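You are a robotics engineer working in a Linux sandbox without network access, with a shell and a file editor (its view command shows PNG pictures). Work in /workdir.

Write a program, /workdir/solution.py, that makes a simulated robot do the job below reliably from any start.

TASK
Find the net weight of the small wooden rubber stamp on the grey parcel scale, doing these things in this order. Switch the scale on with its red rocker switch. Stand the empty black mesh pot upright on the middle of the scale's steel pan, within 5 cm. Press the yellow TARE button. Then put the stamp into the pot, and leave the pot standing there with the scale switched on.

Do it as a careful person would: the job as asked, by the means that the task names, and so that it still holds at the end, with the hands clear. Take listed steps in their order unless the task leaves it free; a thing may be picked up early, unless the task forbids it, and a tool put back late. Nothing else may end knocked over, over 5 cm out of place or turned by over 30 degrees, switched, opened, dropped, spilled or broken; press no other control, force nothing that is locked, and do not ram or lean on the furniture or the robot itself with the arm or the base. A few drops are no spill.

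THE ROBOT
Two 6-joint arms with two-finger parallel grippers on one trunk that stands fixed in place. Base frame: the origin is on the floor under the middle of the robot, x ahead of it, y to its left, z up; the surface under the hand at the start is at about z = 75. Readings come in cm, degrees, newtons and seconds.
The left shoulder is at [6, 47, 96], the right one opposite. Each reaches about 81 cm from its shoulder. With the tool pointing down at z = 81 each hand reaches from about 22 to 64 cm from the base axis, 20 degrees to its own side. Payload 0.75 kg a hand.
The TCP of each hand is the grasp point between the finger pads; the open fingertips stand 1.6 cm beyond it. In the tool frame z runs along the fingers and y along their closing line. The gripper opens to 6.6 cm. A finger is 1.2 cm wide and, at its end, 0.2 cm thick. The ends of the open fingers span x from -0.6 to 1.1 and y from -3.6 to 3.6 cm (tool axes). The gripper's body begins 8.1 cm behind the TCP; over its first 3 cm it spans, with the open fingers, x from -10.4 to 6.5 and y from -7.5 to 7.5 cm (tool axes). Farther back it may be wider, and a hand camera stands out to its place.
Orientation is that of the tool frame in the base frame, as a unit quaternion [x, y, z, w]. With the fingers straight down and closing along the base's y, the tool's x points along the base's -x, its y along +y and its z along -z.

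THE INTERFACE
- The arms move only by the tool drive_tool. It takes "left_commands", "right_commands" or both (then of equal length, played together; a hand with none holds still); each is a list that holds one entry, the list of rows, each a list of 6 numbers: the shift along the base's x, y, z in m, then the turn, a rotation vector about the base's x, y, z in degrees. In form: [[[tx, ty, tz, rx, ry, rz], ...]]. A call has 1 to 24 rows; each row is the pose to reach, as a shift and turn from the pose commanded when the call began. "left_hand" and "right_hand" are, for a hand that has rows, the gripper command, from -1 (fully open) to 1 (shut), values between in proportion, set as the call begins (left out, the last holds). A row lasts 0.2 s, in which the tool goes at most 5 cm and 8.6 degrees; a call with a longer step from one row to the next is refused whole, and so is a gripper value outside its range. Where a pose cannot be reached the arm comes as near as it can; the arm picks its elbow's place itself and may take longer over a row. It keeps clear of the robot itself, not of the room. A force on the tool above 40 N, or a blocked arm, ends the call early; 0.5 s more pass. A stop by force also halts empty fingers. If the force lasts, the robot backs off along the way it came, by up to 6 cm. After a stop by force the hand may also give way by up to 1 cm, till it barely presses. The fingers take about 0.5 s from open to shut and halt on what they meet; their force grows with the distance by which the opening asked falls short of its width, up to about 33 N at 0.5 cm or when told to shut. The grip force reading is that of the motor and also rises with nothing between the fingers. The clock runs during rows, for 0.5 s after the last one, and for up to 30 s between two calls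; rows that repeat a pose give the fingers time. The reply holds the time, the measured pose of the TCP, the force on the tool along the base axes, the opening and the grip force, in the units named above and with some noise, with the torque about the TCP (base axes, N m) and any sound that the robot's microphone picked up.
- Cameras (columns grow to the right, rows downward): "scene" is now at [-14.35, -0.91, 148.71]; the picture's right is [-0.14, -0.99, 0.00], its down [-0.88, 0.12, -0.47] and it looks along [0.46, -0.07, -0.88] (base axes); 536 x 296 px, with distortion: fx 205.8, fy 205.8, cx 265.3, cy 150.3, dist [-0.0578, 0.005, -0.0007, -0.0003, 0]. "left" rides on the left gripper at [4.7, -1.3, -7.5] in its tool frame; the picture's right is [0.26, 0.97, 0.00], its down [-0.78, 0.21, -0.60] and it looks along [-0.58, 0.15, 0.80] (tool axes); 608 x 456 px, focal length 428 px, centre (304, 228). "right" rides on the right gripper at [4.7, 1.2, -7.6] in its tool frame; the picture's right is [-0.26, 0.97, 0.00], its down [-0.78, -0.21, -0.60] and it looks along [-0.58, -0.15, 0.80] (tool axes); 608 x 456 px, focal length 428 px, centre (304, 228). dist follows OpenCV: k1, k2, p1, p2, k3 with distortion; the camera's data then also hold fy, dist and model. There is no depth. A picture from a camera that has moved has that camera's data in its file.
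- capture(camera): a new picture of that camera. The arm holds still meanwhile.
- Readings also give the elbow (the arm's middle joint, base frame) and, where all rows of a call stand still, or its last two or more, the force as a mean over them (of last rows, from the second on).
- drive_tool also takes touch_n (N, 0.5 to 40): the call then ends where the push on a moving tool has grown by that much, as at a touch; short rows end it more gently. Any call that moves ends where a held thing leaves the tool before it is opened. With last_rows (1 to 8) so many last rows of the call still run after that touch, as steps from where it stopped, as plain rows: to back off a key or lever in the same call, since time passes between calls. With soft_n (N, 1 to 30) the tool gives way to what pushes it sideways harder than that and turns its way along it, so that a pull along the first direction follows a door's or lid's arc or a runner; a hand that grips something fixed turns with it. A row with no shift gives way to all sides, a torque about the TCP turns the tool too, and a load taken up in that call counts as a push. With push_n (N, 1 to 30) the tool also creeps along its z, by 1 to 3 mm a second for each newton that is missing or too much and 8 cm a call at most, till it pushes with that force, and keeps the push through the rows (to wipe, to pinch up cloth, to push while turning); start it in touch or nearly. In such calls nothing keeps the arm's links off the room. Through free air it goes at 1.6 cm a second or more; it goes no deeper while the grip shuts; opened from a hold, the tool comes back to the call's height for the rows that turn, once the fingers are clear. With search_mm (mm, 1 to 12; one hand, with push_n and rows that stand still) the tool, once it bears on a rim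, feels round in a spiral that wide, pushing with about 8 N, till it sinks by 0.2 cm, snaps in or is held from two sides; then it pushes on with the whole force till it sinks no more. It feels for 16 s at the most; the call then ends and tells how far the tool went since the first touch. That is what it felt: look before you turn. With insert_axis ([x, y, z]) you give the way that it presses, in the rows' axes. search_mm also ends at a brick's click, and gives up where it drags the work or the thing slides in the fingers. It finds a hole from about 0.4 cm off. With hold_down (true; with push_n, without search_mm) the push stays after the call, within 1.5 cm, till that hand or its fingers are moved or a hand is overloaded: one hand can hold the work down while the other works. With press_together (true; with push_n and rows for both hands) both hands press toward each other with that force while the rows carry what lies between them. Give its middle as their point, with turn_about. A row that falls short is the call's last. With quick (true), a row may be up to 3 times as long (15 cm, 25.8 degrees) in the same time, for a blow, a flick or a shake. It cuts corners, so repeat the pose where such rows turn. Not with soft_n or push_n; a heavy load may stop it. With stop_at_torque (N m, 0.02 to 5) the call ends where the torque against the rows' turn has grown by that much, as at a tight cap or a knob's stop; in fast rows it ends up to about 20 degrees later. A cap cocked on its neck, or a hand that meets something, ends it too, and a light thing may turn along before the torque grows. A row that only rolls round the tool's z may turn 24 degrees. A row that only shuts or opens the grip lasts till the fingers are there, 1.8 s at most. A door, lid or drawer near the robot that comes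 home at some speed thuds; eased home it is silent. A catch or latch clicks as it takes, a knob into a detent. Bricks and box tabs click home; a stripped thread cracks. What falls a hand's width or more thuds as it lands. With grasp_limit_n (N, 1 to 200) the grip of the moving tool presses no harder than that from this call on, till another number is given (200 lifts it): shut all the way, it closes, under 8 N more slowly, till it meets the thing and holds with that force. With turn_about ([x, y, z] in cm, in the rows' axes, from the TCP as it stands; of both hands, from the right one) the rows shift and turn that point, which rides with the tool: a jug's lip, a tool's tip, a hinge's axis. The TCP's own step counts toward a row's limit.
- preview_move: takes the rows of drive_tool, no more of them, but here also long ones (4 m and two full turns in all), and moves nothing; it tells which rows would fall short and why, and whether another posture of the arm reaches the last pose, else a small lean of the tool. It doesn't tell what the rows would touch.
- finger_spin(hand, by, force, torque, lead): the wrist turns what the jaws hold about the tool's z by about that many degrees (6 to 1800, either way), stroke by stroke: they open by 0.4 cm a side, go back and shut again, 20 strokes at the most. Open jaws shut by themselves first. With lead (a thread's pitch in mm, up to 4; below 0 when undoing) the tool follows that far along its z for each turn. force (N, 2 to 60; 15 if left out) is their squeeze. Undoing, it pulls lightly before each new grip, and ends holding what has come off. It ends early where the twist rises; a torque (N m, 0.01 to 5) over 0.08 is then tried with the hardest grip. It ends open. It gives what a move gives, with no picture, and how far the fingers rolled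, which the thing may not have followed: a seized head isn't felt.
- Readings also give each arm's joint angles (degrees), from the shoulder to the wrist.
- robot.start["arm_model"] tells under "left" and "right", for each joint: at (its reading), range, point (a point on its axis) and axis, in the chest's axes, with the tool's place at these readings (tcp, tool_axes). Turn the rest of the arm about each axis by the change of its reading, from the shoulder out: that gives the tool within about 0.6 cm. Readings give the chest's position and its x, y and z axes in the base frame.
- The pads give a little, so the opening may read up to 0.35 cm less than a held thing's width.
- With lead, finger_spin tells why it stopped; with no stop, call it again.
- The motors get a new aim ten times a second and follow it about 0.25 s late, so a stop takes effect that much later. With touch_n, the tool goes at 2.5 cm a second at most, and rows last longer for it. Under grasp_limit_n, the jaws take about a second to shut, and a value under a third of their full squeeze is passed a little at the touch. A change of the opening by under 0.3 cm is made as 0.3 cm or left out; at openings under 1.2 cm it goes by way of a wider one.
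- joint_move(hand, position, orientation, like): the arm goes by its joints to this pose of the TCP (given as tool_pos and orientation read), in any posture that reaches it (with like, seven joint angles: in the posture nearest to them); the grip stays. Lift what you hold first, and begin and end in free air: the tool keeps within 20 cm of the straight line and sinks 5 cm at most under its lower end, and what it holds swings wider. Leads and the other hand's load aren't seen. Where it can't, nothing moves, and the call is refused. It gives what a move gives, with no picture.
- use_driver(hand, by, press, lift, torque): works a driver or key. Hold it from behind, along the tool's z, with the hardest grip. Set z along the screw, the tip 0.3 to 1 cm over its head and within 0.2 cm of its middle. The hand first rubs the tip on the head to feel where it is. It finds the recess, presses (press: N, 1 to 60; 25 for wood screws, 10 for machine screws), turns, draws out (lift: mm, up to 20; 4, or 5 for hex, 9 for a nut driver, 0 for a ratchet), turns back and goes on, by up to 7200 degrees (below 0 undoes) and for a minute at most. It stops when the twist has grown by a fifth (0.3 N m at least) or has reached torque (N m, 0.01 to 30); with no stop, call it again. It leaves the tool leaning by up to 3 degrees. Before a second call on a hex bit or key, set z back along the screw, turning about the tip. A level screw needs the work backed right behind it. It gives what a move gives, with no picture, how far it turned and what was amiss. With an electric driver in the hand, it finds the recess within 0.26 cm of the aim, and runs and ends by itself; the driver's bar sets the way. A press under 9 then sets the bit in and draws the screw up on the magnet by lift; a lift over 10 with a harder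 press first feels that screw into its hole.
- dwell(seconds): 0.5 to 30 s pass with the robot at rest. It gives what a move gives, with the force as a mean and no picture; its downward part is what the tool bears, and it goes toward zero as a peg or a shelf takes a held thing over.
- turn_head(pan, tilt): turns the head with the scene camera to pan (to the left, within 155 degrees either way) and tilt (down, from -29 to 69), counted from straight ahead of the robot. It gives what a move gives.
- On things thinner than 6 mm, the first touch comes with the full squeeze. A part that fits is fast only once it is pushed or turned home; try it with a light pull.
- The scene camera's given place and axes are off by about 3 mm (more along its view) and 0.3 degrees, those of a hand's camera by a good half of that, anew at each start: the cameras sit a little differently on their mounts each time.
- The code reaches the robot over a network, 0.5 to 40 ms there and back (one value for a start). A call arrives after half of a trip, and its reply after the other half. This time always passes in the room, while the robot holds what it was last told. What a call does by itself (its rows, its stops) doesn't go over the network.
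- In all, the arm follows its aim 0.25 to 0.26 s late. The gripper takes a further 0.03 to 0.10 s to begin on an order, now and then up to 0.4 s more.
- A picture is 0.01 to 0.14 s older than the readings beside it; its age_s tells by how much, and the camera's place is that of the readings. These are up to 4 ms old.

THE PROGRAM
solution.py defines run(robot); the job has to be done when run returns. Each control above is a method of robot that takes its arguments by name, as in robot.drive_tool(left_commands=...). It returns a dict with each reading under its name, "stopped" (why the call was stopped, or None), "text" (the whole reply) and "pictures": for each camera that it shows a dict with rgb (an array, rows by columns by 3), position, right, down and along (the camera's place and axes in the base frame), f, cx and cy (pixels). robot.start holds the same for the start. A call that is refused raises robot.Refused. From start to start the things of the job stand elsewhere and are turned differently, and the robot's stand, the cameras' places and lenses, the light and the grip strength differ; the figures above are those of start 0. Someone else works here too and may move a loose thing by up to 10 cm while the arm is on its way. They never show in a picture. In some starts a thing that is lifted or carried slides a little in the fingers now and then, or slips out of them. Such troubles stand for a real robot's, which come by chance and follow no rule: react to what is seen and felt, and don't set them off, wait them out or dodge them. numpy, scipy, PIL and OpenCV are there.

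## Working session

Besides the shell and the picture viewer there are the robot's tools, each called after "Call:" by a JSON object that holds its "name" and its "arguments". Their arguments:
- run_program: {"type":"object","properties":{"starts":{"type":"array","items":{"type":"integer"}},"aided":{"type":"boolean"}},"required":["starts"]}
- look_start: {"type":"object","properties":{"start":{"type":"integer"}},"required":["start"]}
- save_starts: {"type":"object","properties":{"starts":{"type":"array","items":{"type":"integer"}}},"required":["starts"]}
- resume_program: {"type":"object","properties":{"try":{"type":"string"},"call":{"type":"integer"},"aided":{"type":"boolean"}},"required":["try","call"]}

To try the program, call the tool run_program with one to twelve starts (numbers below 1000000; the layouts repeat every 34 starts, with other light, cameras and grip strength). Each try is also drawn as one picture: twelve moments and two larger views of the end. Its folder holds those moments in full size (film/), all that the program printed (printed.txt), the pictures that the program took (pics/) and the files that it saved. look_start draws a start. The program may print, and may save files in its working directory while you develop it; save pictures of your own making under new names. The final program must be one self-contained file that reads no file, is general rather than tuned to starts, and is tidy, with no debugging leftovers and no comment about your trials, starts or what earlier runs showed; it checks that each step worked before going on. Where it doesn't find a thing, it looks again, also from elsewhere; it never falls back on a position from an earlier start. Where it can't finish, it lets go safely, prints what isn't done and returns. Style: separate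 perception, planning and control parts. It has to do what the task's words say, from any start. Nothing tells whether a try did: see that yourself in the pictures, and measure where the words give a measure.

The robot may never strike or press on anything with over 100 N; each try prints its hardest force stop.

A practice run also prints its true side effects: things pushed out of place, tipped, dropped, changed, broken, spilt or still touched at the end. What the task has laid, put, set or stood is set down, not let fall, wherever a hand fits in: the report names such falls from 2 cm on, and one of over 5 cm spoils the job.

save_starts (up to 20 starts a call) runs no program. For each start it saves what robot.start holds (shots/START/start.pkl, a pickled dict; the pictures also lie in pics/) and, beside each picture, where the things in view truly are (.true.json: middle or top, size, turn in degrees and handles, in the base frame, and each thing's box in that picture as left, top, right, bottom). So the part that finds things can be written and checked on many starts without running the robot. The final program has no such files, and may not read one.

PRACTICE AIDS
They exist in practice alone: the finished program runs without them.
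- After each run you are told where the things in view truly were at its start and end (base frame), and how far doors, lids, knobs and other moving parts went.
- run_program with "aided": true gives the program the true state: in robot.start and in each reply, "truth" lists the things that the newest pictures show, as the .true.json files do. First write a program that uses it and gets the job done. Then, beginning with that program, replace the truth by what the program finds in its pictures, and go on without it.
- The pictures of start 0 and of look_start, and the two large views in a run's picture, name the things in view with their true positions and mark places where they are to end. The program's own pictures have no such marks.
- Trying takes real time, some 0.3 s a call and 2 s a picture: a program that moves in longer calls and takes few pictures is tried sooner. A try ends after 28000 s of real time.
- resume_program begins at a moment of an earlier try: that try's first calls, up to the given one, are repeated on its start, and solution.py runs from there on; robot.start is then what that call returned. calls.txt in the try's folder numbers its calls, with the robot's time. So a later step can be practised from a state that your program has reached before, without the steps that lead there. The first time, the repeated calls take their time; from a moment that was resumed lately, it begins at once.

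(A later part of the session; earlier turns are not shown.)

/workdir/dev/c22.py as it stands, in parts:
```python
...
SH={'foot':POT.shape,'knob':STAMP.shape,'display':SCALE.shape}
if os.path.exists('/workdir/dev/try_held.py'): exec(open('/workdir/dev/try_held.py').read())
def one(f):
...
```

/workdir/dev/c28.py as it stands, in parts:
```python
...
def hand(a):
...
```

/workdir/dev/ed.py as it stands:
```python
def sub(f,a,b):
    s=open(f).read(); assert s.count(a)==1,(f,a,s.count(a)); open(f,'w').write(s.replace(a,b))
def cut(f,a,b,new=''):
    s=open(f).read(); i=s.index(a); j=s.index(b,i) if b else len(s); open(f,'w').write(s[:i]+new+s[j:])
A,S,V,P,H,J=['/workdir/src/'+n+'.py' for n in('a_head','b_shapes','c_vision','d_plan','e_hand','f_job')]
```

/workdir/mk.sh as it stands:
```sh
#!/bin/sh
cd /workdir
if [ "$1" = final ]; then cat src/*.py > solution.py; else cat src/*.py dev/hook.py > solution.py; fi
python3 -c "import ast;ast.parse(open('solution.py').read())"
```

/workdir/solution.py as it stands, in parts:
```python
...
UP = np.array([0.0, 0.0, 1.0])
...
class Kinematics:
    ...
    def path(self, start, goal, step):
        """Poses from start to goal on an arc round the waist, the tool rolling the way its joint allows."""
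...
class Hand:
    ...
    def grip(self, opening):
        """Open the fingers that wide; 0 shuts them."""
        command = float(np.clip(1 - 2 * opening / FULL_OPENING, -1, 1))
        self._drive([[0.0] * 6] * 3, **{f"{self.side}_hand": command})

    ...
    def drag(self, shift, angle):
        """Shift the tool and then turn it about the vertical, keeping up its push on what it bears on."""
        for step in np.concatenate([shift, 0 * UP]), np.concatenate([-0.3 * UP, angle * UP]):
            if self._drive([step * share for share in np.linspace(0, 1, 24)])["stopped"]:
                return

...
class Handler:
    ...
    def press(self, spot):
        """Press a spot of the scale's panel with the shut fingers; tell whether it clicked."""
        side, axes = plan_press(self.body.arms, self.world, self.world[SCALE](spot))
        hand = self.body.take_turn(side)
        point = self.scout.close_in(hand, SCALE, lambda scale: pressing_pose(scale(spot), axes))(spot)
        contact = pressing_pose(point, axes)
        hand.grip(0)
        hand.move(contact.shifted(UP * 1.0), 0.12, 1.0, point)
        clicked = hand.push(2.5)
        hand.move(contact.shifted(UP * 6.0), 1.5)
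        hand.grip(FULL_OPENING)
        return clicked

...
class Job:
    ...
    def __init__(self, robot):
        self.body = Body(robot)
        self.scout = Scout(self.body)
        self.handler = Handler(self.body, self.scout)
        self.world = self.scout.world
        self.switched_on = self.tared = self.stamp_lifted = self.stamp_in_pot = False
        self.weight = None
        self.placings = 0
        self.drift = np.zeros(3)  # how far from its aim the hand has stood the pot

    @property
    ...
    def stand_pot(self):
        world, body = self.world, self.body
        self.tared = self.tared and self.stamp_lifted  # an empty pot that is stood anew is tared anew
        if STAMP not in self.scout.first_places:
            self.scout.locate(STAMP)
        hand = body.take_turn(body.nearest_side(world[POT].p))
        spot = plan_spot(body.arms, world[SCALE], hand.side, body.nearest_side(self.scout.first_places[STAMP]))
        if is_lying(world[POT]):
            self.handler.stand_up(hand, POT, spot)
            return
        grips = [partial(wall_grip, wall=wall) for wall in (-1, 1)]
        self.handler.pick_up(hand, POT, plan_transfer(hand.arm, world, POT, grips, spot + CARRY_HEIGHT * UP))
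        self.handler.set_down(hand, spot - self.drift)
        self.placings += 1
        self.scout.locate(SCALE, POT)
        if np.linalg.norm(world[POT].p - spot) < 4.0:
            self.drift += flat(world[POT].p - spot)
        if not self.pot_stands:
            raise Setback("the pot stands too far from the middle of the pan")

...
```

Call:
{"name": "resume_program", "arguments": {"try": "026_start157", "call": 150, "aided": true}}

```text
start 157: the program ran to its end; ended at 263 s after 16 calls; force stops 0; side effects: none; picture: runs/027_start157/film.png
truly, at the start (base frame, cm): pen pot middle [34.6, -36.8, 79.9], turned -119.0 degrees; scale platter top [43.6, -1.9, 80.9], turned 21.0 degrees; tare button middle [55.3, -14.9, 79.8], slid to -0.0 (shut 0.0, open 0.3); rubber stamp middle [46.2, 27.2, 78.7], turned -24.0 degrees; parcel scale middle [44.7, -4.7, 78.1], turned 21.0 degrees; sleeve snippet middle [50.8, 18.6, 75.1], turned -90.0 degrees; sleeve offcut middle [56.3, -45.6, 74.5], turned -90.0 degrees; marker pen middle [35.0, 40.0, 75.9], turned -90.0 degrees; sleeve offcut middle [58.5, -45.9, 74.7], turned -90.0 degrees
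truly, at the end (base frame, cm): pen pot middle [42.0, 0.2, 85.8], turned -100.0 degrees; scale platter top [43.6, -1.9, 80.9], turned 21.0 degrees; tare button middle [55.3, -14.9, 79.8], slid to -0.0 (shut 0.0, open 0.3); rubber stamp middle [42.0, 0.2, 85.1], turned -66.0 degrees; marker pen middle [35.0, 40.0, 75.9], turned -90.0 degrees; sleeve offcut middle [58.5, -45.9, 74.7], turned -90.0 degrees; crumpled tape scrap middle [59.7, 41.8, 75.8], turned -112.0 degrees; daylight lamp box middle [45.3, 81.0, 86.3], turned -87.0 degrees; sleeve offcut middle [60.4, 37.7, 75.6], turned -90.0 degrees
truly, parts that move: tare button slides from 0 (shut) to 3 (open) mm: -0 at the start, -0 to 2.9 on the way, -0 at the end; short carton flap turns from 0 (shut) to 120 (open) degrees: 120 at the start, 120 to 120 on the way, 120 at the end; pressure roller turns from 0 (shut) to 360 (open) degrees: 0 at the start, 0 to 0 on the way, 0 at the end; tape hub turns from 0 (shut) to 360 (open) degrees: 0 at the start, 0 to 0 on the way, 0 at the end; tape brake turns from 0 (shut) to 7 (open) degrees: -0 at the start, -0 to -0 on the way, -0 at the end
40
40
40
```

```bash
cd /workdir && cat > /tmp/e2.py <<'EOF'
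import sys; sys.path.insert(0,'/workdir/dev')
from ed import *
sub(J,"        self.drift = np.zeros(3)  # how far from its aim the hand has stood the pot\n","        self.drift = {side: np.zeros(3) for side in self.body.hands}  # how far from its aim it has stood the pot\n")
sub(J,"spot - self.drift)","spot - self.drift[hand.side])")
sub(J,"self.drift += flat","self.drift[hand.side] += flat")
EOF
python3 /tmp/e2.py; cat dev/x4.py; ./mk.sh; cat dev/x4.py >> solution.py
```

```text
_ji=Job.__init__
def _jinit(self,robot):
    _ji(self,robot); self.switched_on=True
    if robot.start['time']>200: self.tared=True; self.scout.first_places[POT]=np.array([50,-30,75.]); self.scout.first_places[STAMP]=np.array(_HOME)
Job.__init__=_jinit
_HOME=(60.4,33.4,75.)
MOST_ATTEMPTS=6
```

Call:
{"name": "resume_program", "arguments": {"try": "014_start41", "call": 70, "aided": true}}

```text
start 41: the program ran to its end; ended at 560 s after 182 calls; force stops 0; side effects: pen pot tipped; picture: runs/028_start41/film.png
truly, at the start (base frame, cm): scale switch middle [29.9, 11.1, 79.5], turned to -8.0 degrees (shut -8.0, open 8.0); pen pot middle [57.2, -31.2, 79.9], turned -174.0 degrees; scale platter top [44.2, -3.9, 80.8], turned -174.0 degrees; tare button middle [36.3, 11.8, 79.5], slid to -0.0 (shut 0.0, open 0.3); rubber stamp middle [53.2, 29.4, 78.7], turned 112.0 degrees; parcel scale middle [43.9, -0.9, 77.9], turned -174.0 degrees
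truly, at the end (base frame, cm): scale switch middle [29.8, 11.1, 79.5], turned to 8.0 degrees (shut -8.0, open 8.0); pen pot middle [55.9, -24.4, 79.0], turned -95.0 degrees; scale platter top [44.2, -3.9, 80.8], turned -174.0 degrees; tare button middle [36.3, 11.8, 79.5], slid to -0.0 (shut 0.0, open 0.3); rubber stamp middle [53.2, 29.4, 78.7], turned 112.0 degrees; pen pot top [60.4, -24.7, 79.0], turned -95.0 degrees; marker pen middle [45.0, 50.0, 75.9], turned -90.0 degrees
truly, parts that move: scale switch turns from -8 (shut) to 8 (open) degrees: -8 at the start, -8 to 8 on the way, 8 at the end; tare button slides from 0 (shut) to 3 (open) mm: -0 at the start, -0 to -0 on the way, -0 at the end; pressure roller turns from 0 (shut) to 360 (open) degrees: 0 at the start, 0 to 0 on the way, 0 at the end; tape hub turns from 0 (shut) to 360 (open) degrees: 0 at the start, 0 to 0 on the way, 0 at the end; tape brake turns from 0 (shut) to 7 (open) degrees: -0 at the start, -0 to -0 on the way, -0 at the end
Setback: the pot isn't where it was seen.
Not done: standing the pot on the middle of the pan.
Not done: pressing TARE.
Not done: putting the stamp into the pot.
```

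```bash
cd /workdir && grep -v '   scene' runs/028_start41/trace.txt | cut -c1-170 | grep -n 'LOCATED pot\|STAND_UP\|SETBACK\|g=\|n=24\|fit' | head -90
```

```text
1: #1 t=122.0 l n=5 d=[0. 0. 0.] g=-1.00 -> [29.1, 44.04, 106.42] F [-2.7, 0.4, -3.5] op 6.57 0.1 e102 
5:LOCATED pot [ 47.77 -25.18  75.21] lean 90 yaw -159 true [46.7, -25.2, 79.0] 90 16.0
8:STAND_UP pot right cost 21.7 {'tilt': 60, 'wall': -1}
11:fit001_foot find_close #17 score 0.83 rim 0.91/1.00 foot 0.71/1.00 p [ 49.27 -29.97  78.82] lean 89.2 true [46.7, -25.2, 79.0] tilt 90
14:fit002_foot find_close #19 score 0.80 rim 0.88/1.00 foot 0.68/1.00 p [ 49.12 -29.93  79.21] lean 90.3 true [46.7, -25.2, 79.0] tilt 90
31: #35 t=198.2 r n=3 d=[0. 0. 0.] g=1.00 -> [47.37, -25.78, 83.24] F [-8.3, -4.0, 19.7] op 5.36 28.1 e82 
32: #36 t=203.6 r n=24 d=[ 0.15 -1.48  0.  ]  -> [47.62, -25.92, 83.82] F [9.4, 12.6, 24.5] op 4.2 27.7 e83 
33: #37 t=205.6 r n=24 d=[-0.  -0.  -0.3]  -> [47.9, -26.12, 84.55] F [-6.0, -2.2, -1.5] op 0.0 25.3 e83 stopped in row 6 (right hand): the held thing left the tool; the com
34: #38 t=207.1 r n=3 d=[0. 0. 0.] g=-1.00 -> [47.97, -26.13, 84.57] F [-1.2, -1.7, -0.1] op 6.59 0.0 e83 
36: #40 t=209.8 r n=3 d=[0. 0. 0.] g=-1.00 -> [48.11, -26.05, 90.59] F [0.4, 0.1, -9.7] op 6.59 0.0 e78 
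42:LOCATED pot [ 47.67 -23.96  75.1 ] lean 90 yaw -153 true [48.1, -25.0, 79.0] 90 22.0
43:STAND_UP pot right cost 21.7 {'tilt': 60, 'wall': -1}
46:fit003_foot find_close #52 score 0.86 rim 0.97/1.00 foot 0.71/1.00 p [ 50.86 -28.89  78.62] lean 87.1 true [48.1, -25.0, 79.0] tilt 90
52:fit004_foot find_close #57 score 0.81 rim 0.87/1.00 foot 0.71/1.00 p [ 50.65 -29.57  79.23] lean 90.4 true [48.1, -25.0, 79.0] tilt 90
67: #71 t=285.0 r n=3 d=[0. 0. 0.] g=1.00 -> [48.34, -25.66, 82.56] F [-5.7, -1.9, 12.6] op 6.42 33.3 e82 
68: #72 t=290.8 r n=24 d=[ 0.28 -2.71  0.  ]  -> [49.13, -27.33, 84.4] F [0.9, 0.1, 4.4] op 0.0 25.5 e84 stopped in row 24 (right hand): the held thing left the tool; the co
69: #73 t=292.3 r n=3 d=[0. 0. 0.] g=-1.00 -> [49.14, -27.33, 84.44] F [3.1, 1.2, 1.2] op 6.57 0.0 e84 
71: #75 t=295.0 r n=3 d=[0. 0. 0.] g=-1.00 -> [49.49, -27.21, 90.63] F [0.4, -0.4, -9.6] op 6.57 0.0 e78 
77:LOCATED pot [ 48.78 -24.55  74.95] lean 90 yaw -154 true [49.4, -25.3, 79.0] 90 21.0
78:STAND_UP pot right cost 21.6 {'tilt': 60, 'wall': -1}
81:fit005_foot find_close #88 score 0.84 rim 0.96/1.00 foot 0.67/1.00 p [ 51.93 -29.38  78.68] lean 87.6 true [49.4, -25.3, 79.0] tilt 90
85:fit006_foot find_close #91 score 0.84 rim 0.94/1.00 foot 0.70/1.00 p [ 52.42 -29.7   79.15] lean 90.2 true [49.4, -25.3, 79.0] tilt 90
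93: #98 t=357.9 r n=3 d=[0. 0. 0.] g=1.00 -> [51.12, -25.55, 84.55] F [3.2, 0.2, 19.3] op 0.0 23.3 e66 
94: #99 t=363.3 r n=24 d=[ 0.2  -2.01  0.  ]  -> [50.82, -26.45, 84.44] F [8.6, 9.1, 21.2] op 0.0 23.6 e68 
95: #100 t=368.6 r n=24 d=[-0.  -0.  -0.3]  -> [51.24, -26.95, 84.48] F [8.4, 7.3, 22.0] op 0.0 23.6 e71 
96: #101 t=370.1 r n=3 d=[0. 0. 0.] g=-1.00 -> [51.27, -26.96, 84.27] F [6.2, 6.3, 16.7] op 6.59 0.2 e72 
99: #104 t=374.1 r n=3 d=[0. 0. 0.] g=-1.00 -> [51.47, -27.21, 90.2] F [1.0, 1.0, -8.2] op 6.59 0.2 e67 
105:LOCATED pot [ 53.53 -25.63  75.1 ] lean 90 yaw -152 true [55.0, -26.2, 79.0] 90 -157.0
106:STAND_UP pot right cost 21.7 {'tilt': 60, 'wall': -1}
109:fit007_foot find_close #117 score 0.87 rim 0.94/1.00 foot 0.76/1.00 p [ 57.22 -30.1   78.47] lean 86.6 true [55.0, -26.2, 79.0] tilt 90
115:fit008_foot find_close #122 score 0.79 rim 0.86/1.00 foot 0.68/1.00 p [ 57.23 -30.9   79.2 ] lean 90.3 true [55.0, -26.2, 79.0] tilt 90
129: #135 t=448.7 r n=3 d=[0. 0. 0.] g=1.00 -> [55.3, -26.92, 82.53] F [2.3, 0.8, 14.8] op 6.5 31.2 e62 
130: #136 t=454.0 r n=24 d=[ 0.05 -0.46  0.  ]  -> [55.33, -26.9, 82.55] F [12.3, 8.8, 15.6] op 6.44 29.7 e62 
131: #137 t=457.2 r n=24 d=[-0.  -0.  -0.3]  -> [55.98, -27.45, 84.37] F [-1.9, -1.4, 2.7] op 0.0 22.9 e59 stopped in row 12 (right hand): the held thing left the tool; the c
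132: #138 t=458.8 r n=3 d=[0. 0. 0.] g=-1.00 -> [55.98, -27.46, 84.39] F [-4.9, -2.6, -1.5] op 6.59 0.1 e59 
134: #140 t=461.4 r n=3 d=[0. 0. 0.] g=-1.00 -> [56.19, -27.4, 90.35] F [0.1, -0.1, -10.0] op 6.59 0.0 e52 
138:LOCATED pot [ 53.92 -25.14  75.  ] lean 0 yaw 1 true [55.7, -25.9, 79.0] 90 -114.0
139: #145 t=473.9 r n=24 d=[ 22.13  22.25 -10.47]  -> [50.9, -22.45, 96.44] F [-17.3, -9.2, -4.2] op 6.59 0.0 e61 
142:fit009_foot find_close #148 score 0.44 rim 0.36/0.49 foot 0.55/0.71 p [ 54.57 -25.29  73.64] lean 5.2 true [55.7, -25.9, 79.0] tilt 90
143:SETBACK the pot isn't where it was seen
149:LOCATED pot [ 56.6  -26.19  75.3 ] lean 90 yaw -109 true [55.7, -25.9, 79.0] 90 -114.0
150:STAND_UP pot right cost 21.7 {'tilt': 60, 'wall': 1}
154:fit010_foot find_close #160 score 0.80 rim 0.86/1.00 foot 0.71/1.00 p [ 60.58 -27.24  78.75] lean 88.5 true [55.7, -25.9, 79.0] tilt 90
158:fit011_foot find_close #163 score 0.81 rim 0.90/1.00 foot 0.70/1.00 p [ 60.48 -27.83  79.2 ] lean 90.5 true [55.7, -25.9, 79.0] tilt 90
171: #175 t=543.4 r n=3 d=[0. 0. 0.] g=1.00 -> [56.43, -26.48, 82.49] F [-9.6, -4.4, 11.2] op 6.52 30.8 e55 
172: #176 t=548.7 r n=24 d=[ 0. -0.  0.]  -> [56.43, -26.48, 82.5] F [-8.3, -3.6, 11.6] op 6.5 30.3 e55 
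173: #177 t=551.3 r n=24 d=[-0.  -0.  -0.3]  -> [56.96, -26.58, 84.24] F [0.6, -0.1, 2.4] op 0.0 25.0 e51 stopped in row 10 (right hand): the held thing left the tool; the co
174: #178 t=552.9 r n=3 d=[0. 0. 0.] g=-1.00 -> [57.03, -26.65, 84.17] F [1.7, 0.3, -1.4] op 6.55 0.1 e52 
176: #180 t=555.5 r n=3 d=[0. 0. 0.] g=-1.00 -> [57.37, -26.48, 90.25] F [-0.1, -0.2, -8.9] op 6.55 0.1 e45 
```

View /workdir/runs/028_start41/film.png

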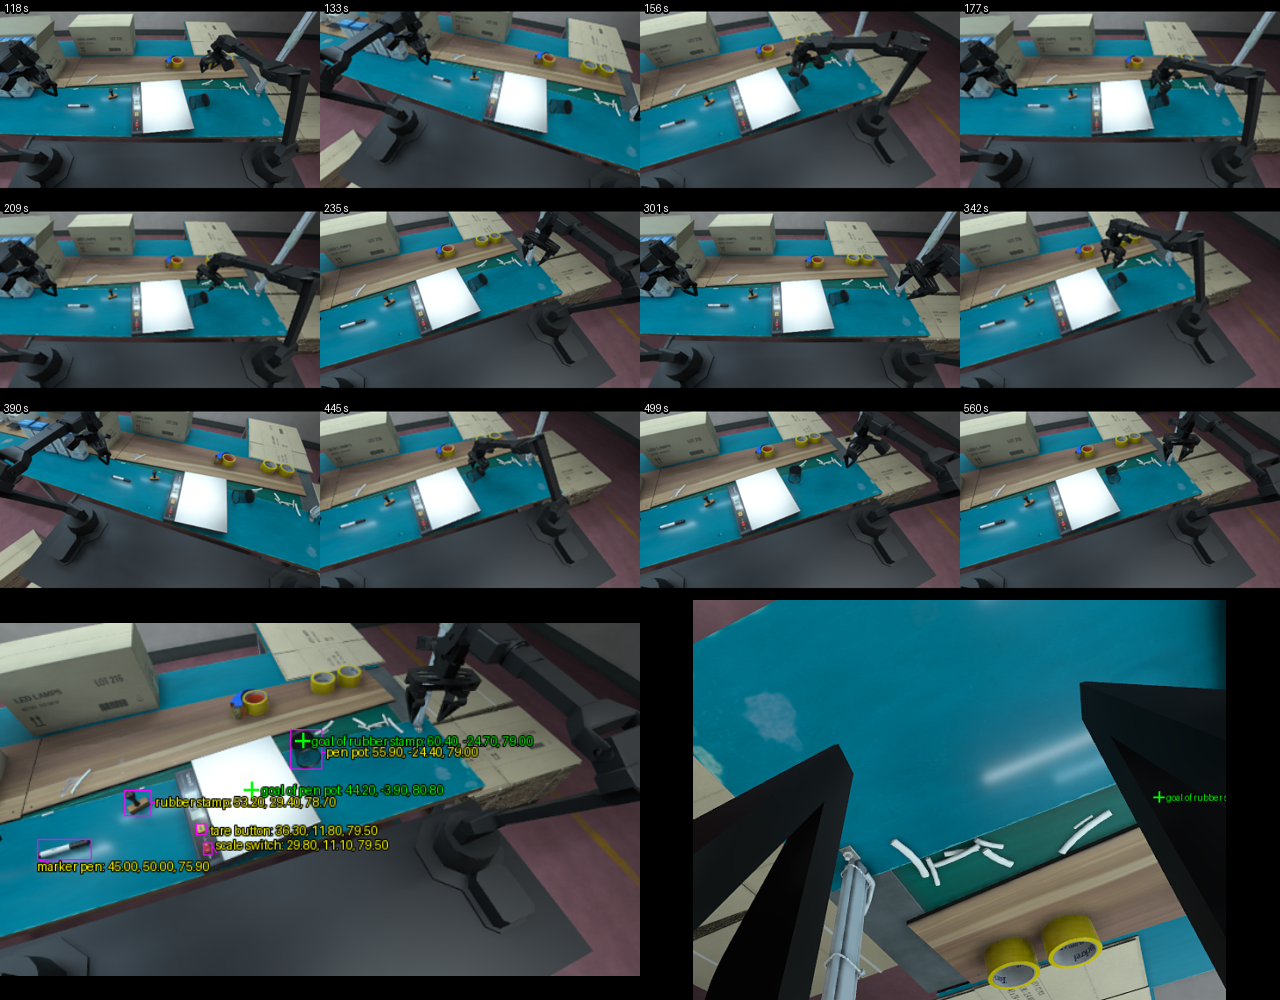

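```bash
cd /workdir && ls -d runs/0{18,19,20,21,22}*; f=runs/022_start41/solution.py; grep -n -A14 'def drag_pot' $f; grep -n -A9 'def drag(' $f; grep -n -A4 'def back_grip' $f; grep -v '   scene' runs/022_start41/trace.txt | cut -c1-170 | grep -n 'LOCATED pot\|STAND_UP\|SETBACK\|g=\|n=24' | head -50; sed -n 16,36p <(grep -v '   scene' runs/028_start41/trace.txt | cut -c1-140)
```

```text
runs/018_start41
runs/019_start41
runs/020_start41
runs/021_start41
runs/022_start41
1396:    def drag_pot(self, hand):
1397-        grip, shift, angle = plan_dragging(hand.arm, self.world)
1398-        pot = self.scout.close_in(hand, POT, grip)
1399-        hand.move(grip(pot).shifted(UP), 0.15, 1.5)
1400-        if not hand.feel_down(2.5):
1401-            raise Setback("the fingers have missed the pot")
1402-        hand.grip(FULL_OPENING - 1.5)
1403-        hand.drag(shift, angle)
1404-        self.let_go(hand, FULL_OPENING)
1405-
1406-    def free_hands(self):
1407-        """Set down what a setback has left in a hand, and draw back with open fingers."""
1408-        for hand in self.body.hands.values():
1409-            if hand.load and hand.opening > hand.load.thing.widths[0]:
1410-                try:
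1143:    def drag(self, shift, angle):
1144-        """Shift the tool and then turn it about the vertical, keeping up its push on what it bears on."""
1145-        for step in np.concatenate([shift, 0 * UP]), np.concatenate([0 * UP, angle * UP]):
1146-            if self._drive([step * share for share in np.linspace(0, 1, 24)])["stopped"]:
1147-                return
1148-
1149-    def push(self, depth):
1150-        """Push straight down, by at most that depth, and come back the same way; tell whether something clicked."""
1151-        command, play = self.command, self.play
1152-        self.body.sounds.clear()
813:def back_grip(pot, roll):
814-    """The open fingertips astride a lying pot, which is too wide for them to lift."""
815-    return Pose(pot((0, 0, 4.4)) + 3.9 * UP, tool_axes(heading(-pot.R[:, 2]), 0, roll))
816-
817-
1: #1 t=122.0 l n=5 d=[0. 0. 0.] g=-1.00 -> [29.1, 44.04, 106.42] F [-2.7, 0.4, -3.5] op 6.57 0.1 e102 
5:LOCATED pot [ 47.58 -25.27  75.16] lean 90 yaw -159 true [46.7, -25.2, 79.0] 90 16.0
8:STAND_UP pot right cost 21.7 {'tilt': 60, 'wall': -1}
30: #33 t=189.1 r n=3 d=[0. 0. 0.] g=-0.55 -> [47.25, -25.73, 82.57] F [5.7, 3.7, 15.2] op 6.52 32.0 e80 
31: #34 t=195.0 r n=24 d=[ 0.14 -1.41  0.  ]  -> [47.31, -26.06, 82.78] F [0.1, 6.2, 12.5] op 6.21 30.4 e81 
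32: #35 t=198.0 r n=24 d=[0. 0. 0.]  -> [47.75, -26.92, 83.41] F [-5.2, -2.4, 1.8] op 5.26 6.0 e80 stopped in row 11 (right hand): the held thing left the tool; the commande
33: #36 t=199.3 r n=3 d=[0. 0. 0.] g=-1.00 -> [47.84, -26.92, 83.41] F [5.6, 2.5, 1.1] op 6.55 0.0 e80 
35: #38 t=202.0 r n=3 d=[0. 0. 0.] g=-1.00 -> [48.19, -26.74, 89.5] F [0.0, 0.6, -10.8] op 6.55 0.0 e75 
41:LOCATED pot [ 47.48 -26.78  75.07] lean 90 yaw -100 true [47.1, -26.7, 79.0] 90 75.0
42:STAND_UP pot right cost 26.6 {'tilt': 60, 'wall': 1}
61: #64 t=262.9 r n=3 d=[0. 0. 0.] g=-0.55 -> [48.07, -26.69, 82.52] F [1.1, -1.0, 13.4] op 6.5 30.2 e78 
62: #65 t=268.3 r n=24 d=[ 0. -0.  0.]  -> [48.08, -26.69, 82.52] F [1.3, -0.2, 14.2] op 6.5 30.0 e78 
63: #66 t=273.0 r n=24 d=[0. 0. 0.]  -> [48.56, -26.6, 83.32] F [2.5, 0.6, 4.0] op 5.42 10.1 e76 stopped in row 20 (right hand): the held thing left the tool; the commanded 
64: #67 t=274.4 r n=3 d=[0. 0. 0.] g=-1.00 -> [48.56, -26.6, 83.32] F [3.2, 1.7, 0.3] op 6.59 0.0 e76 
66: #69 t=277.0 r n=3 d=[0. 0. 0.] g=-1.00 -> [48.8, -26.47, 89.4] F [1.1, 1.7, -9.3] op 6.59 0.1 e71 
72:LOCATED pot [ 48.34 -26.66  75.33] lean 90 yaw -32 true [48.0, -27.3, 79.0] 90 143.0
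73:STAND_UP pot right cost 23.9 {'tilt': 60, 'wall': -1}
92: #96 t=338.6 r n=3 d=[0. 0. 0.] g=-0.55 -> [48.41, -26.5, 82.47] F [-8.5, -5.4, 16.0] op 6.52 31.2 e74 
93: #97 t=344.0 r n=24 d=[ 0. -0.  0.]  -> [48.43, -26.49, 82.48] F [-9.4, -4.8, 15.9] op 6.52 31.6 e74 
94: #98 t=349.3 r n=24 d=[0. 0. 0.]  -> [49.1, -26.44, 83.29] F [1.7, -0.4, 22.0] op 5.62 30.4 e73 
95: #99 t=350.6 r n=3 d=[0. 0. 0.] g=-1.00 -> [48.86, -26.52, 82.52] F [4.7, 1.1, 14.2] op 6.59 0.2 e74 
97: #101 t=353.3 r n=3 d=[0. 0. 0.] g=-1.00 -> [48.45, -26.58, 87.06] F [0.1, -1.0, -8.7] op 6.59 0.1 e70 
103:LOCATED pot [ 48.26 -26.3   75.35] lean 90 yaw -15 true [47.9, -27.2, 79.0] 90 161.0
104:STAND_UP pot right cost 0.6 {'tilt': 60, 'wall': -1}
123: #126 t=415.6 r n=3 d=[0. 0. 0.] g=1.00 -> [48.7, -33.13, 79.58] F [7.4, 0.9, -6.1] op 0.42 32.8 e107 
127: #130 t=425.2 r n=24 d=[-8.77 34.9  -1.99]  -> [40.41, 1.46, 95.59] F [-9.9, -21.0, -4.1] op 0.21 33.2 e54 
141: #142 t=437.9 r n=3 d=[0. 0. 0.] g=-0.15 -> [40.31, 1.25, 90.46] F [0.7, 3.4, 5.7] op 3.82 0.0 e65 
143: #144 t=440.8 r n=3 d=[0. 0. 0.] g=-1.00 -> [40.3, 1.3, 95.48] F [5.3, 11.0, -4.1] op 6.59 0.0 e58 
 #20 t=179.8 r n=9 d=[ 1.2  -4.79 -3.02]  -> [46.74, -26.04, 83.67] F [11.8, 7.6, -1.9] op 6.59 0.0 e82 
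 #21 t=181.3 r n=5 d=[0.32 0.31 0.8 ]  -> [46.83, -26.17, 83.66] F [6.7, 2.6, -6.2] op 6.59 0.0 e82 
 #22 t=182.9 r n=5 d=[0.16 0.18 0.43]  -> [46.95, -26.0, 83.85] F [0.6, -0.7, -10.1] op 6.59 0.0 e82 
 #23 t=184.4 r n=5 d=[ 0.13 -0.09  0.23]  -> [47.05, -25.97, 84.13] F [2.0, 1.3, -8.6] op 6.59 0.1 e82 
 #24 t=185.5 r n=3 d=[-0.45 -0.23 -1.82]  -> [47.14, -25.9, 84.09] F [0.9, 0.8, 2.0] op 6.59 0.1 e82 
 #25 t=186.7 r n=3 d=[-0.05 -0.04 -0.25]  -> [47.17, -25.89, 84.06] F [3.4, 2.0, 3.9] op 6.59 0.0 e82 
 #26 t=187.8 r n=3 d=[-0.07 -0.05 -0.25]  -> [47.19, -25.93, 84.05] F [3.1, 1.2, 5.7] op 6.59 0.1 e82 
 #27 t=188.9 r n=3 d=[-0.08 -0.02 -0.25]  -> [47.1, -26.0, 83.77] F [2.8, 1.3, 5.6] op 6.59 0.1 e82 
 #28 t=190.1 r n=3 d=[-0.03  0.02 -0.25]  -> [47.03, -26.02, 83.49] F [-1.6, -1.3, 4.6] op 6.59 0.0 e82 
 #29 t=191.2 r n=3 d=[ 0.01  0.03 -0.25]  -> [47.06, -26.04, 83.35] F [2.5, 0.8, 6.7] op 6.59 0.0 e82 
 #30 t=192.4 r n=3 d=[-0.01  0.04 -0.25]  -> [47.02, -25.98, 83.03] F [-0.9, -0.9, 5.4] op 6.59 0.1 e82 
 #31 t=193.5 r n=3 d=[ 0.02  0.01 -0.25]  -> [47.08, -25.96, 82.85] F [2.5, 1.4, 5.7] op 6.59 0.2 e82 
 #32 t=194.6 r n=3 d=[-0.02 -0.01 -0.25]  -> [47.08, -25.96, 82.73] F [2.8, 0.0, 7.9] op 6.59 0.1 e82 
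 #33 t=195.8 r n=3 d=[-0.02 -0.01 -0.25]  -> [47.1, -25.94, 82.71] F [-2.6, -2.1, 10.4] op 6.59 0.4 e82 
 #34 t=196.9 r n=3 d=[-0.03 -0.02 -0.25]  -> [47.14, -25.92, 82.7] F [2.6, 0.9, 17.2] op 6.59 0.0 e82 
 #35 t=198.2 r n=3 d=[0. 0. 0.] g=1.00 -> [47.37, -25.78, 83.24] F [-8.3, -4.0, 19.7] op 5.36 28.1 e82 
 #36 t=203.6 r n=24 d=[ 0.15 -1.48  0.  ]  -> [47.62, -25.92, 83.82] F [9.4, 12.6, 24.5] op 4.2 27.7 e83 
 #37 t=205.6 r n=24 d=[-0.  -0.  -0.3]  -> [47.9, -26.12, 84.55] F [-6.0, -2.2, -1.5] op 0.0 25.3 e83 stopped in row 6 (right hand): the hel
 #38 t=207.1 r n=3 d=[0. 0. 0.] g=-1.00 -> [47.97, -26.13, 84.57] F [-1.2, -1.7, -0.1] op 6.59 0.0 e83 
 #39 t=208.7 r n=5 d=[0.41 0.18 7.65]  -> [48.11, -26.05, 90.59] F [1.0, -0.1, -9.3] op 6.59 0.1 e78 
 #40 t=209.8 r n=3 d=[0. 0. 0.] g=-1.00 -> [48.11, -26.05, 90.59] F [0.4, 0.1, -9.7] op 6.59 0.0 e78 
```

```bash
cd /workdir && for r in 019 020 021; do echo == $r; f=runs/${r}_start41/solution.py; grep -A10 'def drag_pot\|def swing_pot\|def turn_pot' $f | head -12; grep -v '   scene' runs/${r}_start41/trace.txt | cut -c1-150 | grep  'LOCATED pot\|STAND_UP\|SETBACK\|n=24' | head -12; done
```

```text
== 019
 #6 t=128.3 r n=24 d=[13.63 11.78 -7.32]  -> [42.08, -32.67, 99.54] F [-13.4, -5.3, -4.4] op 6.59 0.1 e82 
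== 020
    def drag_pot(self, hand):
        grip, shift, angle = plan_dragging(hand.arm, self.world)
        pot = self.scout.close_in(hand, POT, grip)
        hand.move(grip(pot).shifted(UP), 0.15, 1.5)
        if not hand.feel_down(2.5):
            raise Setback("the fingers have missed the pot")
        hand.grip(FULL_OPENING - 0.5)
        hand.drag(shift, angle)
        self.let_go(hand, FULL_OPENING)

    def free_hands(self):
LOCATED pot [ 46.32 -20.58  75.73] lean 90 yaw -159 true [46.7, -25.2, 79.0] 90 16.0
STAND_UP pot right cost 21.1 {'tilt': 40, 'wall': -1}
SETBACK the pot isn't where it was seen
LOCATED pot [ 45.11 -19.79  74.96] lean 90 yaw -159 true [46.7, -25.2, 79.0] 90 16.0
STAND_UP pot right cost 21.5 {'tilt': 40, 'wall': -1}
SETBACK the pot isn't where it was seen
LOCATED pot [ 45.15 -19.68  74.98] lean 90 yaw -159 true [46.7, -25.2, 79.0] 90 16.0
STAND_UP pot right cost 21.5 {'tilt': 40, 'wall': -1}
SETBACK the pot isn't where it was seen
LOCATED pot [ 45.37 -19.59  75.09] lean 90 yaw -159 true [46.7, -25.2, 79.0] 90 16.0
STAND_UP pot right cost 21.5 {'tilt': 40, 'wall': -1}
SETBACK the pot isn't where it was seen
== 021
    def drag_pot(self, hand):
        grip, shift, angle = plan_dragging(hand.arm, self.world)
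        pot = self.scout.close_in(hand, POT, partial(before, grip))
        hand.move(grip(pot).shifted(UP), 0.15, 1.5)
        if not hand.feel_down(2.5):
            raise Setback("the fingers have missed the pot")
        hand.grip(FULL_OPENING - 0.5)
        hand.drag(shift, angle)
        self.let_go(hand, FULL_OPENING)

    def free_hands(self):
LOCATED pot [ 47.7  -25.23  75.17] lean 90 yaw -159 true [46.7, -25.2, 79.0] 90 16.0
STAND_UP pot right cost 21.4 {'tilt': 40, 'wall': -1}
 #29 t=188.6 r n=24 d=[ 0.29 -1.14  0.59]  -> [47.86, -26.74, 82.97] F [-7.7, -3.2, -1.3] op 6.12 0.3 e78 stopped in row 21 (right hand): the held thi
LOCATED pot [ 46.92 -24.98  75.17] lean 90 yaw -143 true [47.0, -26.1, 79.0] 90 33.0
STAND_UP pot right cost 21.4 {'tilt': 40, 'wall': -1}
 #63 t=269.5 r n=24 d=[ 0.38 -1.89  0.1 ]  -> [47.92, -28.28, 82.77] F [-8.5, -2.1, 13.3] op 6.29 9.9 e82 
LOCATED pot [ 46.11 -28.53  74.82] lean 90 yaw -99 true [46.0, -28.2, 78.9] 91 75.0
STAND_UP pot right cost 0.7 {'tilt': 35, 'wall': -1}
SETBACK the pot isn't where it was seen
LOCATED pot [ 46.16 -28.45  74.83] lean 90 yaw -99 true [46.0, -28.2, 78.9] 91 75.0
STAND_UP pot right cost 0.7 {'tilt': 35, 'wall': -1}
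SETBACK the pot has slipped out of the fingers
```

```bash
cd /workdir && cat > /tmp/e3.py <<'EOF'
import sys; sys.path.insert(0,'/workdir/dev')
from ed import *
sub(J,'''        hand.grip(0)
        hand.drag(shift, angle)
''','''        hand.drag(shift, angle)
''')
sub(H,'''        for step in np.concatenate([shift, 0 * UP]), np.concatenate([-0.3 * UP, angle * UP]):''','''        for step in np.concatenate([shift, 0 * UP]), np.concatenate([0 * UP, angle * UP]):''')
EOF
python3 /tmp/e3.py; ./mk.sh; cat dev/x4.py >> solution.py; grep -n -A8 'def drag_pot' solution.py
```

```text
1424:    def drag_pot(self, hand):
1425-        grip, shift, angle = plan_dragging(hand.arm, self.world)
1426-        pot = self.scout.close_in(hand, POT, grip)
1427-        hand.move(grip(pot).shifted(UP), 0.15, 1.5)
1428-        if not hand.feel_down(2.5):
1429-            raise Setback("the fingers have missed the pot")
1430-        hand.drag(shift, angle)
1431-        self.let_go(hand, FULL_OPENING)
1432-
```

Call:
{"name": "resume_program", "arguments": {"try": "014_start41", "call": 70, "aided": true}}

```text
start 41: the program ran to its end; ended at 533 s after 173 calls; force stops 0; side effects: none; picture: runs/029_start41/film.png
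truly, at the start (base frame, cm): scale switch middle [29.9, 11.1, 79.5], turned to -8.0 degrees (shut -8.0, open 8.0); pen pot middle [57.2, -31.2, 79.9], turned -174.0 degrees; scale platter top [44.2, -3.9, 80.8], turned -174.0 degrees; tare button middle [36.3, 11.8, 79.5], slid to -0.0 (shut 0.0, open 0.3); rubber stamp middle [53.2, 29.4, 78.7], turned 112.0 degrees; parcel scale middle [43.9, -0.9, 77.9], turned -174.0 degrees
truly, at the end (base frame, cm): scale switch middle [29.2, 10.8, 79.5], turned to 8.0 degrees (shut -8.0, open 8.0); pen pot middle [42.5, -2.0, 85.7], turned -6.0 degrees; tare button middle [35.7, 11.6, 79.5], slid to -0.0 (shut 0.0, open 0.3); rubber stamp middle [55.9, 20.4, 76.4], turned 82.0 degrees; marker pen middle [45.0, 50.0, 75.9], turned -90.0 degrees
truly, parts that move: scale switch turns from -8 (shut) to 8 (open) degrees: -8 at the start, -8 to 8 on the way, 8 at the end; tare button slides from 0 (shut) to 3 (open) mm: -0 at the start, -0 to 3 on the way, -0 at the end; pressure roller turns from 0 (shut) to 360 (open) degrees: 0 at the start, 0 to 0 on the way, 0 at the end; tape hub turns from 0 (shut) to 360 (open) degrees: 0 at the start, 0 to 0 on the way, 0 at the end
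Setback: the stamp has slipped out of the fingers.
Setback: the left hand has come down on something.
Setback: the left hand has come down on something.
Not done: putting the stamp into the pot.
```

```bash
cd /workdir && d=$(ls -d runs/*_start41 | tail -1); echo $d; grep -v '   scene' $d/trace.txt | cut -c1-170 | grep  'LOCATED pot\|STAND_UP\|SETBACK\|n=24\|HELD\|LCD' | head -40
```

```text
runs/029_start41
LOCATED pot [ 48.16 -25.02  75.35] lean 90 yaw -159 true [46.7, -25.2, 79.0] 90 16.0
STAND_UP pot right cost 21.8 {'tilt': 60, 'wall': -1}
 #29 t=198.4 r n=24 d=[ 0.16 -1.59  0.  ]  -> [48.15, -27.01, 82.72] F [5.6, 4.1, 3.6] op 6.59 0.1 e74 
 #30 t=203.8 r n=24 d=[0. 0. 0.]  -> [48.35, -27.25, 82.63] F [13.2, 6.9, 6.8] op 6.59 0.3 e79 
LOCATED pot [ 47.74 -27.91  75.23] lean 90 yaw -13 true [47.9, -28.9, 79.0] 90 162.0
STAND_UP pot right cost 0.6 {'tilt': 60, 'wall': -1}
   HELD [-4.12  3.49  7.4 ] moved [ 0.47 -0.37 -0.49] turned [0.59 1.05 0.6 ]
 #57 t=281.6 r n=24 d=[-9.58 35.08 -1.89]  -> [40.72, 1.03, 94.86] F [-11.7, -19.2, -4.2] op 0.47 33.3 e56 
   HELD [-4.14  3.42  7.39] moved [-0.02 -0.07 -0.01] turned [ 0.47 -0.19  0.27]
   HELD [-4.13  3.38  7.35] moved [ 0.01 -0.04 -0.03] turned [ 0.15  0.02 -0.19]
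LOCATED pot [43.01 -1.72 80.78] lean 0 yaw 1 true [42.8, -2.1, 85.7] 0 -7.0
LCD '0' shown 1.00
LOCATED pot [43.   -1.71 80.78] lean 0 yaw 1 true [42.8, -2.1, 85.7] 0 -7.0
 #99 t=345.3 l n=24 d=[14.58 -7.04 -5.58]  -> [43.02, 37.27, 100.78] F [-11.2, 5.3, -3.9] op 6.59 0.0 e92 
   HELD [-2.52 -0.06  6.41] moved [ 0.03 -0.14 -0.12] turned [-0.03 -0.18 -0.1 ]
SETBACK the stamp has slipped out of the fingers
LOCATED pot [42.98 -1.7  80.78] lean 0 yaw 1 true [42.8, -2.1, 85.7] 0 -7.0
STAND_UP stamp left cost 181.1 {'tilt': 35, 'wall': 0}
SETBACK the left hand has come down on something
LOCATED pot [42.85 -1.69 80.79] lean 0 yaw 1 true [42.7, -2.0, 85.7] 0 -7.0
STAND_UP stamp left cost 182.2 {'tilt': 35, 'wall': 0}
SETBACK the left hand has come down on something
```

```bash
cd /workdir && d=runs/029_start41; n=$(grep -n 'HELD \[-2.52' $d/trace.txt | cut -d: -f1); tail -n +$((n-8)) $d/trace.txt | grep -v '   scene' | cut -c1-200; ls $d/fit*.jpg | tail -8
```

```text
 #107 t=359.4 l n=7 d=[-0.16  0.56 -5.04]  -> [52.79, 29.58, 82.14] F [2.1, -1.6, 6.0] op 6.59 0.0 e90 
 #108 t=360.9 l n=5 d=[ 0.22 -0.36  0.65]  -> [52.7, 29.53, 82.16] F [-10.5, 6.9, 1.5] op 6.59 0.2 e90 
 #109 t=362.5 l n=5 d=[ 0.17 -0.23  0.23]  -> [52.78, 29.47, 82.24] F [-8.5, 4.9, 1.7] op 6.59 0.0 e90 
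fit014_knob find_close #110 score 0.74 block 0.97/1.00 knob 0.51/1.00 p [53.47 29.55 75.26] lean 0.1 true [53.2, 29.4, 78.7] tilt 0
   -> p [53.45 29.55 75.26] correction [-1.35 -0.24 -0.01] tilt 27 q [-27.  40.  90.  33.  33. 118.]
 #111 t=364.4 l n=3 d=[0. 0. 0.] g=1.00 -> [52.86, 29.36, 82.31] F [-10.6, 6.5, -0.3] op 2.6 32.7 e89 
 #112 t=366.4 l n=7 d=[0.01 0.06 8.92]  -> [52.78, 29.43, 89.54] F [1.9, 0.4, -9.7] op 2.6 32.8 e85 
fit015_knob find_held #113 score 0.83 block 0.88/0.25 knob 0.78/0.63 p [53.32 29.64 82.68] lean 0.9 true [53.1, 29.4, 86.1] tilt 1
   HELD [-2.52 -0.06  6.41] moved [ 0.03 -0.14 -0.12] turned [-0.03 -0.18 -0.1 ]
 #114 t=369.1 l n=17 d=[-17.05 -22.42   0.27]  -> [47.36, 18.75, 89.89] F [0.5, -0.9, 0.6] op 0.0 25.7 e86 stopped in row 7 (left hand): the held thing left the tool; the commanded pose is now the mea
SETBACK the stamp has slipped out of the fingers
PRINT Setback: the stamp has slipped out of the fingers.
 #115 t=370.5 l n=3 d=[0. 0. 0.] g=0.03 -> [47.36, 18.78, 89.89] F [-3.5, 3.5, -0.9] op 3.19 0.1 e86 
 #116 t=372.0 l n=5 d=[ 0.02 -0.03  8.02]  -> [47.49, 18.76, 96.46] F [1.0, -0.4, -8.1] op 3.19 0.0 e79 
 #117 t=373.8 l n=3 d=[0. 0. 0.] g=-1.00 -> [47.43, 18.79, 96.45] F [-7.1, 5.4, -3.6] op 6.59 0.1 e79 
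 #118 t=376.7 l n=12 d=[-18.72  25.45   7.94]  -> [29.27, 44.01, 106.3] F [11.7, -3.1, 3.2] op 6.59 0.0 e102 
LOCATED scale [43.78 -0.46 74.97] lean 0 yaw -174 true [44.2, -3.9, 80.8] None -174.0
LOCATED pot [42.98 -1.7  80.78] lean 0 yaw 1 true [42.8, -2.1, 85.7] 0 -7.0
 #120 t=381.3 r n=15 d=[14.37 40.61 -6.54]  -> [43.76, -3.84, 100.26] F [-11.8, -13.2, -3.4] op 6.57 0.0 e62 
fit016_foot find_close #121 score 0.81 rim 0.85/1.00 foot 0.76/0.94 p [43.65 -2.97 81.08] lean 3.8 true [42.8, -2.1, 85.7] tilt 0
   -> p [42.71 -2.1  81.17] correction [2.6  2.79 0.  ] tilt 31 q [  48.   35.   62.    2.   53. -163.]
WOOD 0.0
 #122 t=386.0 r n=16 d=[-14.95 -40.59   4.46]  -> [28.9, -43.81, 105.19] F [9.9, 2.0, 2.5] op 6.57 0.1 e106 
 #128 t=424.5 l n=12 d=[ 28.29 -16.53  -8.91]  -> [56.98, 27.85, 97.26] F [-11.7, 4.3, -0.3] op 6.59 0.1 e69 
   -> p [51.82 21.4  76.19] correction [0. 0. 0.] tilt 25 q [-19.  33.  69.  -5.  53. 151.]
LOCATED stamp [55.46 20.82 74.63] lean 92 yaw 81 true [55.9, 20.4, 76.4] 89 82.0
STAND_UP stamp left cost 181.1 {'tilt': 35, 'wall': 0}
 #130 t=433.7 l n=5 d=[ 0.75 -4.82 -0.29]  -> [57.85, 22.84, 96.89] F [-19.6, 11.5, -4.8] op 6.59 0.0 e49 
 #131 t=434.8 l n=3 d=[ 2.62 -0.85 -0.05]  -> [60.41, 21.78, 96.74] F [-24.1, 13.5, -5.9] op 6.59 0.1 e36 
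 #132 t=436.6 l n=6 d=[ 2.1  -0.87 -9.33]  -> [62.27, 20.99, 87.47] F [-9.2, 4.2, 2.8] op 6.59 0.0 e39 
fit017_knob find_close #133 score 0.73 block 0.80/1.00 knob 0.66/1.00 p [52.02 21.32 76.13] lean 94.4 true [55.9, 20.4, 76.4] tilt 89
   -> p [52.02 21.32 76.13] correction [0. 0. 0.] tilt 20 q [-28.  60.  39.  12.  64. 142.]
 #134 t=439.2 l n=7 d=[-0.01 -0.07 -7.42]  -> [62.52, 21.0, 80.41] F [-0.8, -0.1, 3.9] op 6.59 0.1 e42 
fit018_knob find_close #135 score 0.87 block 0.85/0.66 knob 0.88/1.00 p [52.35 21.13 76.66] lean 88.4 true [55.9, 20.4, 76.4] tilt 89
   -> p [52.35 21.13 76.66] correction [0. 0. 0.] tilt 20 q [-28.  66.  43.  14.  55. 139.]
 #136 t=441.2 l n=5 d=[ 0.37 -0.1   1.16]  -> [62.72, 20.98, 81.13] F [-20.8, 10.5, 1.7] op 6.59 0.0 e40 
 #137 t=442.7 l n=5 d=[ 0.16 -0.09  0.44]  -> [62.82, 20.78, 81.59] F [-20.9, 11.5, 1.3] op 6.59 0.1 e39 
fit019_knob find_close #138 score 0.88 block 0.89/0.87 knob 0.87/1.00 p [52.38 21.15 76.71] lean 88.0 true [55.9, 20.4, 76.4] tilt 89
   -> p [52.38 21.15 76.71] correction [0. 0. 0.] tilt 20 q [-28.  66.  39.  13.  59. 139.]
 #139 t=445.4 l n=8 d=[-5.63 -1.06 -0.12]  -> [57.56, 20.33, 80.63] F [18.5, -8.9, -0.8] op 6.59 0.1 e60 
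 #140 t=446.9 l n=5 d=[-0.8   0.02 -1.99]  -> [57.56, 20.32, 80.63] F [14.1, -2.4, 8.5] op 6.57 0.1 e60 
 #141 t=448.4 l n=5 d=[-0.56 -0.09 -0.63]  -> [57.52, 20.31, 80.65] F [14.1, -2.0, 9.5] op 6.57 0.1 e60 
 #142 t=450.0 l n=5 d=[-0.44 -0.16 -0.62]  -> [57.43, 20.22, 80.61] F [13.8, -2.1, 12.4] op 6.55 0.1 e60 
 #143 t=451.5 l n=5 d=[-0.34 -0.05 -0.58]  -> [57.33, 20.2, 80.62] F [20.9, -4.2, 17.1] op 6.57 0.0 e61 
SETBACK the left hand has come down on something
PRINT Setback: the left hand has come down on something.
 #144 t=453.8 l n=9 d=[ 0.27 -0.19 18.29]  -> [55.53, 19.46, 93.69] F [3.5, -1.0, -7.5] op 6.59 0.1 e49 
 #145 t=455.2 l n=4 d=[1.77 0.77 3.35]  -> [57.36, 19.9, 96.92] F [1.2, -2.2, -7.0] op 6.59 0.0 e45 
 #146 t=458.3 l n=13 d=[-28.73  24.16   7.55]  -> [29.12, 44.05, 107.29] F [11.2, -1.3, 4.7] op 6.59 0.1 e101 
LOCATED scale [43.6  -0.41 74.98] lean 0 yaw -173 true [44.1, -3.9, 80.8] None -173.0
LOCATED pot [42.85 -1.69 80.79] lean 0 yaw 1 true [42.7, -2.0, 85.7] 0 -7.0
 #154 t=497.9 l n=12 d=[ 28.32 -16.58  -9.67]  -> [56.77, 27.71, 97.26] F [-14.8, 5.8, -0.8] op 6.59 0.0 e70 
   -> p [51.82 21.33 76.18] correction [0. 0. 0.] tilt 26 q [-19.  33.  70.  -5.  52. 151.]
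LOCATED stamp [55.42 20.76 74.53] lean 94 yaw 81 true [55.9, 20.4, 76.4] 89 82.0
STAND_UP stamp left cost 182.2 {'tilt': 35, 'wall': 0}
 #156 t=506.9 l n=5 d=[ 0.91 -4.88 -0.29]  -> [57.86, 22.87, 97.01] F [-19.3, 11.7, -4.6] op 6.59 0.1 e49 
 #157 t=508.1 l n=3 d=[ 2.59 -0.76 -0.05]  -> [60.39, 21.77, 96.91] F [-24.4, 13.2, -6.1] op 6.59 0.1 e35 
 #158 t=509.8 l n=6 d=[ 2.13 -0.91 -9.48]  -> [62.46, 20.85, 87.48] F [8.4, -3.6, 5.1] op 6.59 0.1 e39 
fit020_knob find_close #159 score 0.72 block 0.78/1.00 knob 0.66/1.00 p [51.97 21.34 76.07] lean 94.0 true [55.9, 20.4, 76.4] tilt 89
   -> p [51.97 21.34 76.07] correction [0. 0. 0.] tilt 21 q [-29.  61.  39.  13.  64. 141.]
 #160 t=512.3 l n=7 d=[-0.18  0.2  -7.43]  -> [62.24, 21.09, 80.36] F [3.5, -3.0, 5.8] op 6.59 0.1 e44 
 #161 t=513.9 l n=5 d=[ 0.19 -0.24  0.02]  -> [62.32, 21.09, 80.02] F [-22.2, 12.3, 2.5] op 6.59 0.1 e43 
 #162 t=515.4 l n=5 d=[ 0.07 -0.34  0.36]  -> [62.47, 20.98, 80.32] F [-22.5, 13.4, 1.9] op 6.59 0.1 e42 
fit021_knob find_close #163 score 0.88 block 0.86/0.68 knob 0.90/1.00 p [52.35 21.15 76.65] lean 88.6 true [55.9, 20.4, 76.4] tilt 89
   -> p [52.35 21.15 76.65] correction [0. 0. 0.] tilt 20 q [-28.  66.  42.  14.  57. 139.]
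 #164 t=517.5 l n=5 d=[0.52 0.03 1.48]  -> [62.79, 20.78, 81.36] F [-19.7, 10.6, 0.2] op 6.59 0.0 e39 
fit022_knob find_close #165 score 0.88 block 0.89/0.83 knob 0.88/1.00 p [52.36 21.14 76.7 ] lean 88.1 true [55.9, 20.4, 76.4] tilt 89
   -> p [52.36 21.14 76.7 ] correction [0. 0. 0.] tilt 20 q [-28.  66.  40.  13.  58. 139.]
 #166 t=520.1 l n=8 d=[-5.68 -0.99 -0.32]  -> [57.74, 20.36, 80.61] F [17.2, -8.2, -1.2] op 6.57 0.1 e60 
 #167 t=521.6 l n=5 d=[-1.03 -0.03 -2.08]  -> [57.63, 20.33, 80.61] F [18.4, -6.0, 8.5] op 6.57 0.1 e60 
 #168 t=523.1 l n=5 d=[-0.57 -0.19 -0.61]  -> [57.43, 20.28, 80.62] F [19.0, -5.4, 10.2] op 6.57 0.1 e60 
 #169 t=524.7 l n=5 d=[-0.22 -0.23 -0.43]  -> [57.34, 20.17, 80.63] F [15.4, -2.5, 12.5] op 6.55 0.1 e60 
 #170 t=526.2 l n=5 d=[-0.28 -0.04 -0.63]  -> [57.11, 20.0, 80.63] F [-6.7, 12.8, 16.2] op 6.57 0.0 e60 
SETBACK the left hand has come down on something
PRINT Setback: the left hand has come down on something.
 #171 t=528.6 l n=9 d=[ 0.07 -0.03 18.13]  -> [55.48, 19.36, 93.54] F [0.1, 0.4, -8.3] op 6.59 0.1 e48 
 #172 t=529.9 l n=4 d=[1.67 0.61 3.52]  -> [57.17, 19.63, 97.12] F [1.8, -2.1, -6.2] op 6.59 0.1 e45 
 #173 t=533.1 l n=13 d=[-28.55  24.42   7.34]  -> [29.04, 44.09, 107.04] F [12.1, -3.6, 4.4] op 6.59 0.1 e102 
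PRINT Not done: putting the stamp into the pot.
cpu 176
runs/029_start41/fit015_knob.jpg
runs/029_start41/fit016_foot.jpg
runs/029_start41/fit017_knob.jpg
runs/029_start41/fit018_knob.jpg
runs/029_start41/fit019_knob.jpg
runs/029_start41/fit020_knob.jpg
runs/029_start41/fit021_knob.jpg
runs/029_start41/fit022_knob.jpg
```

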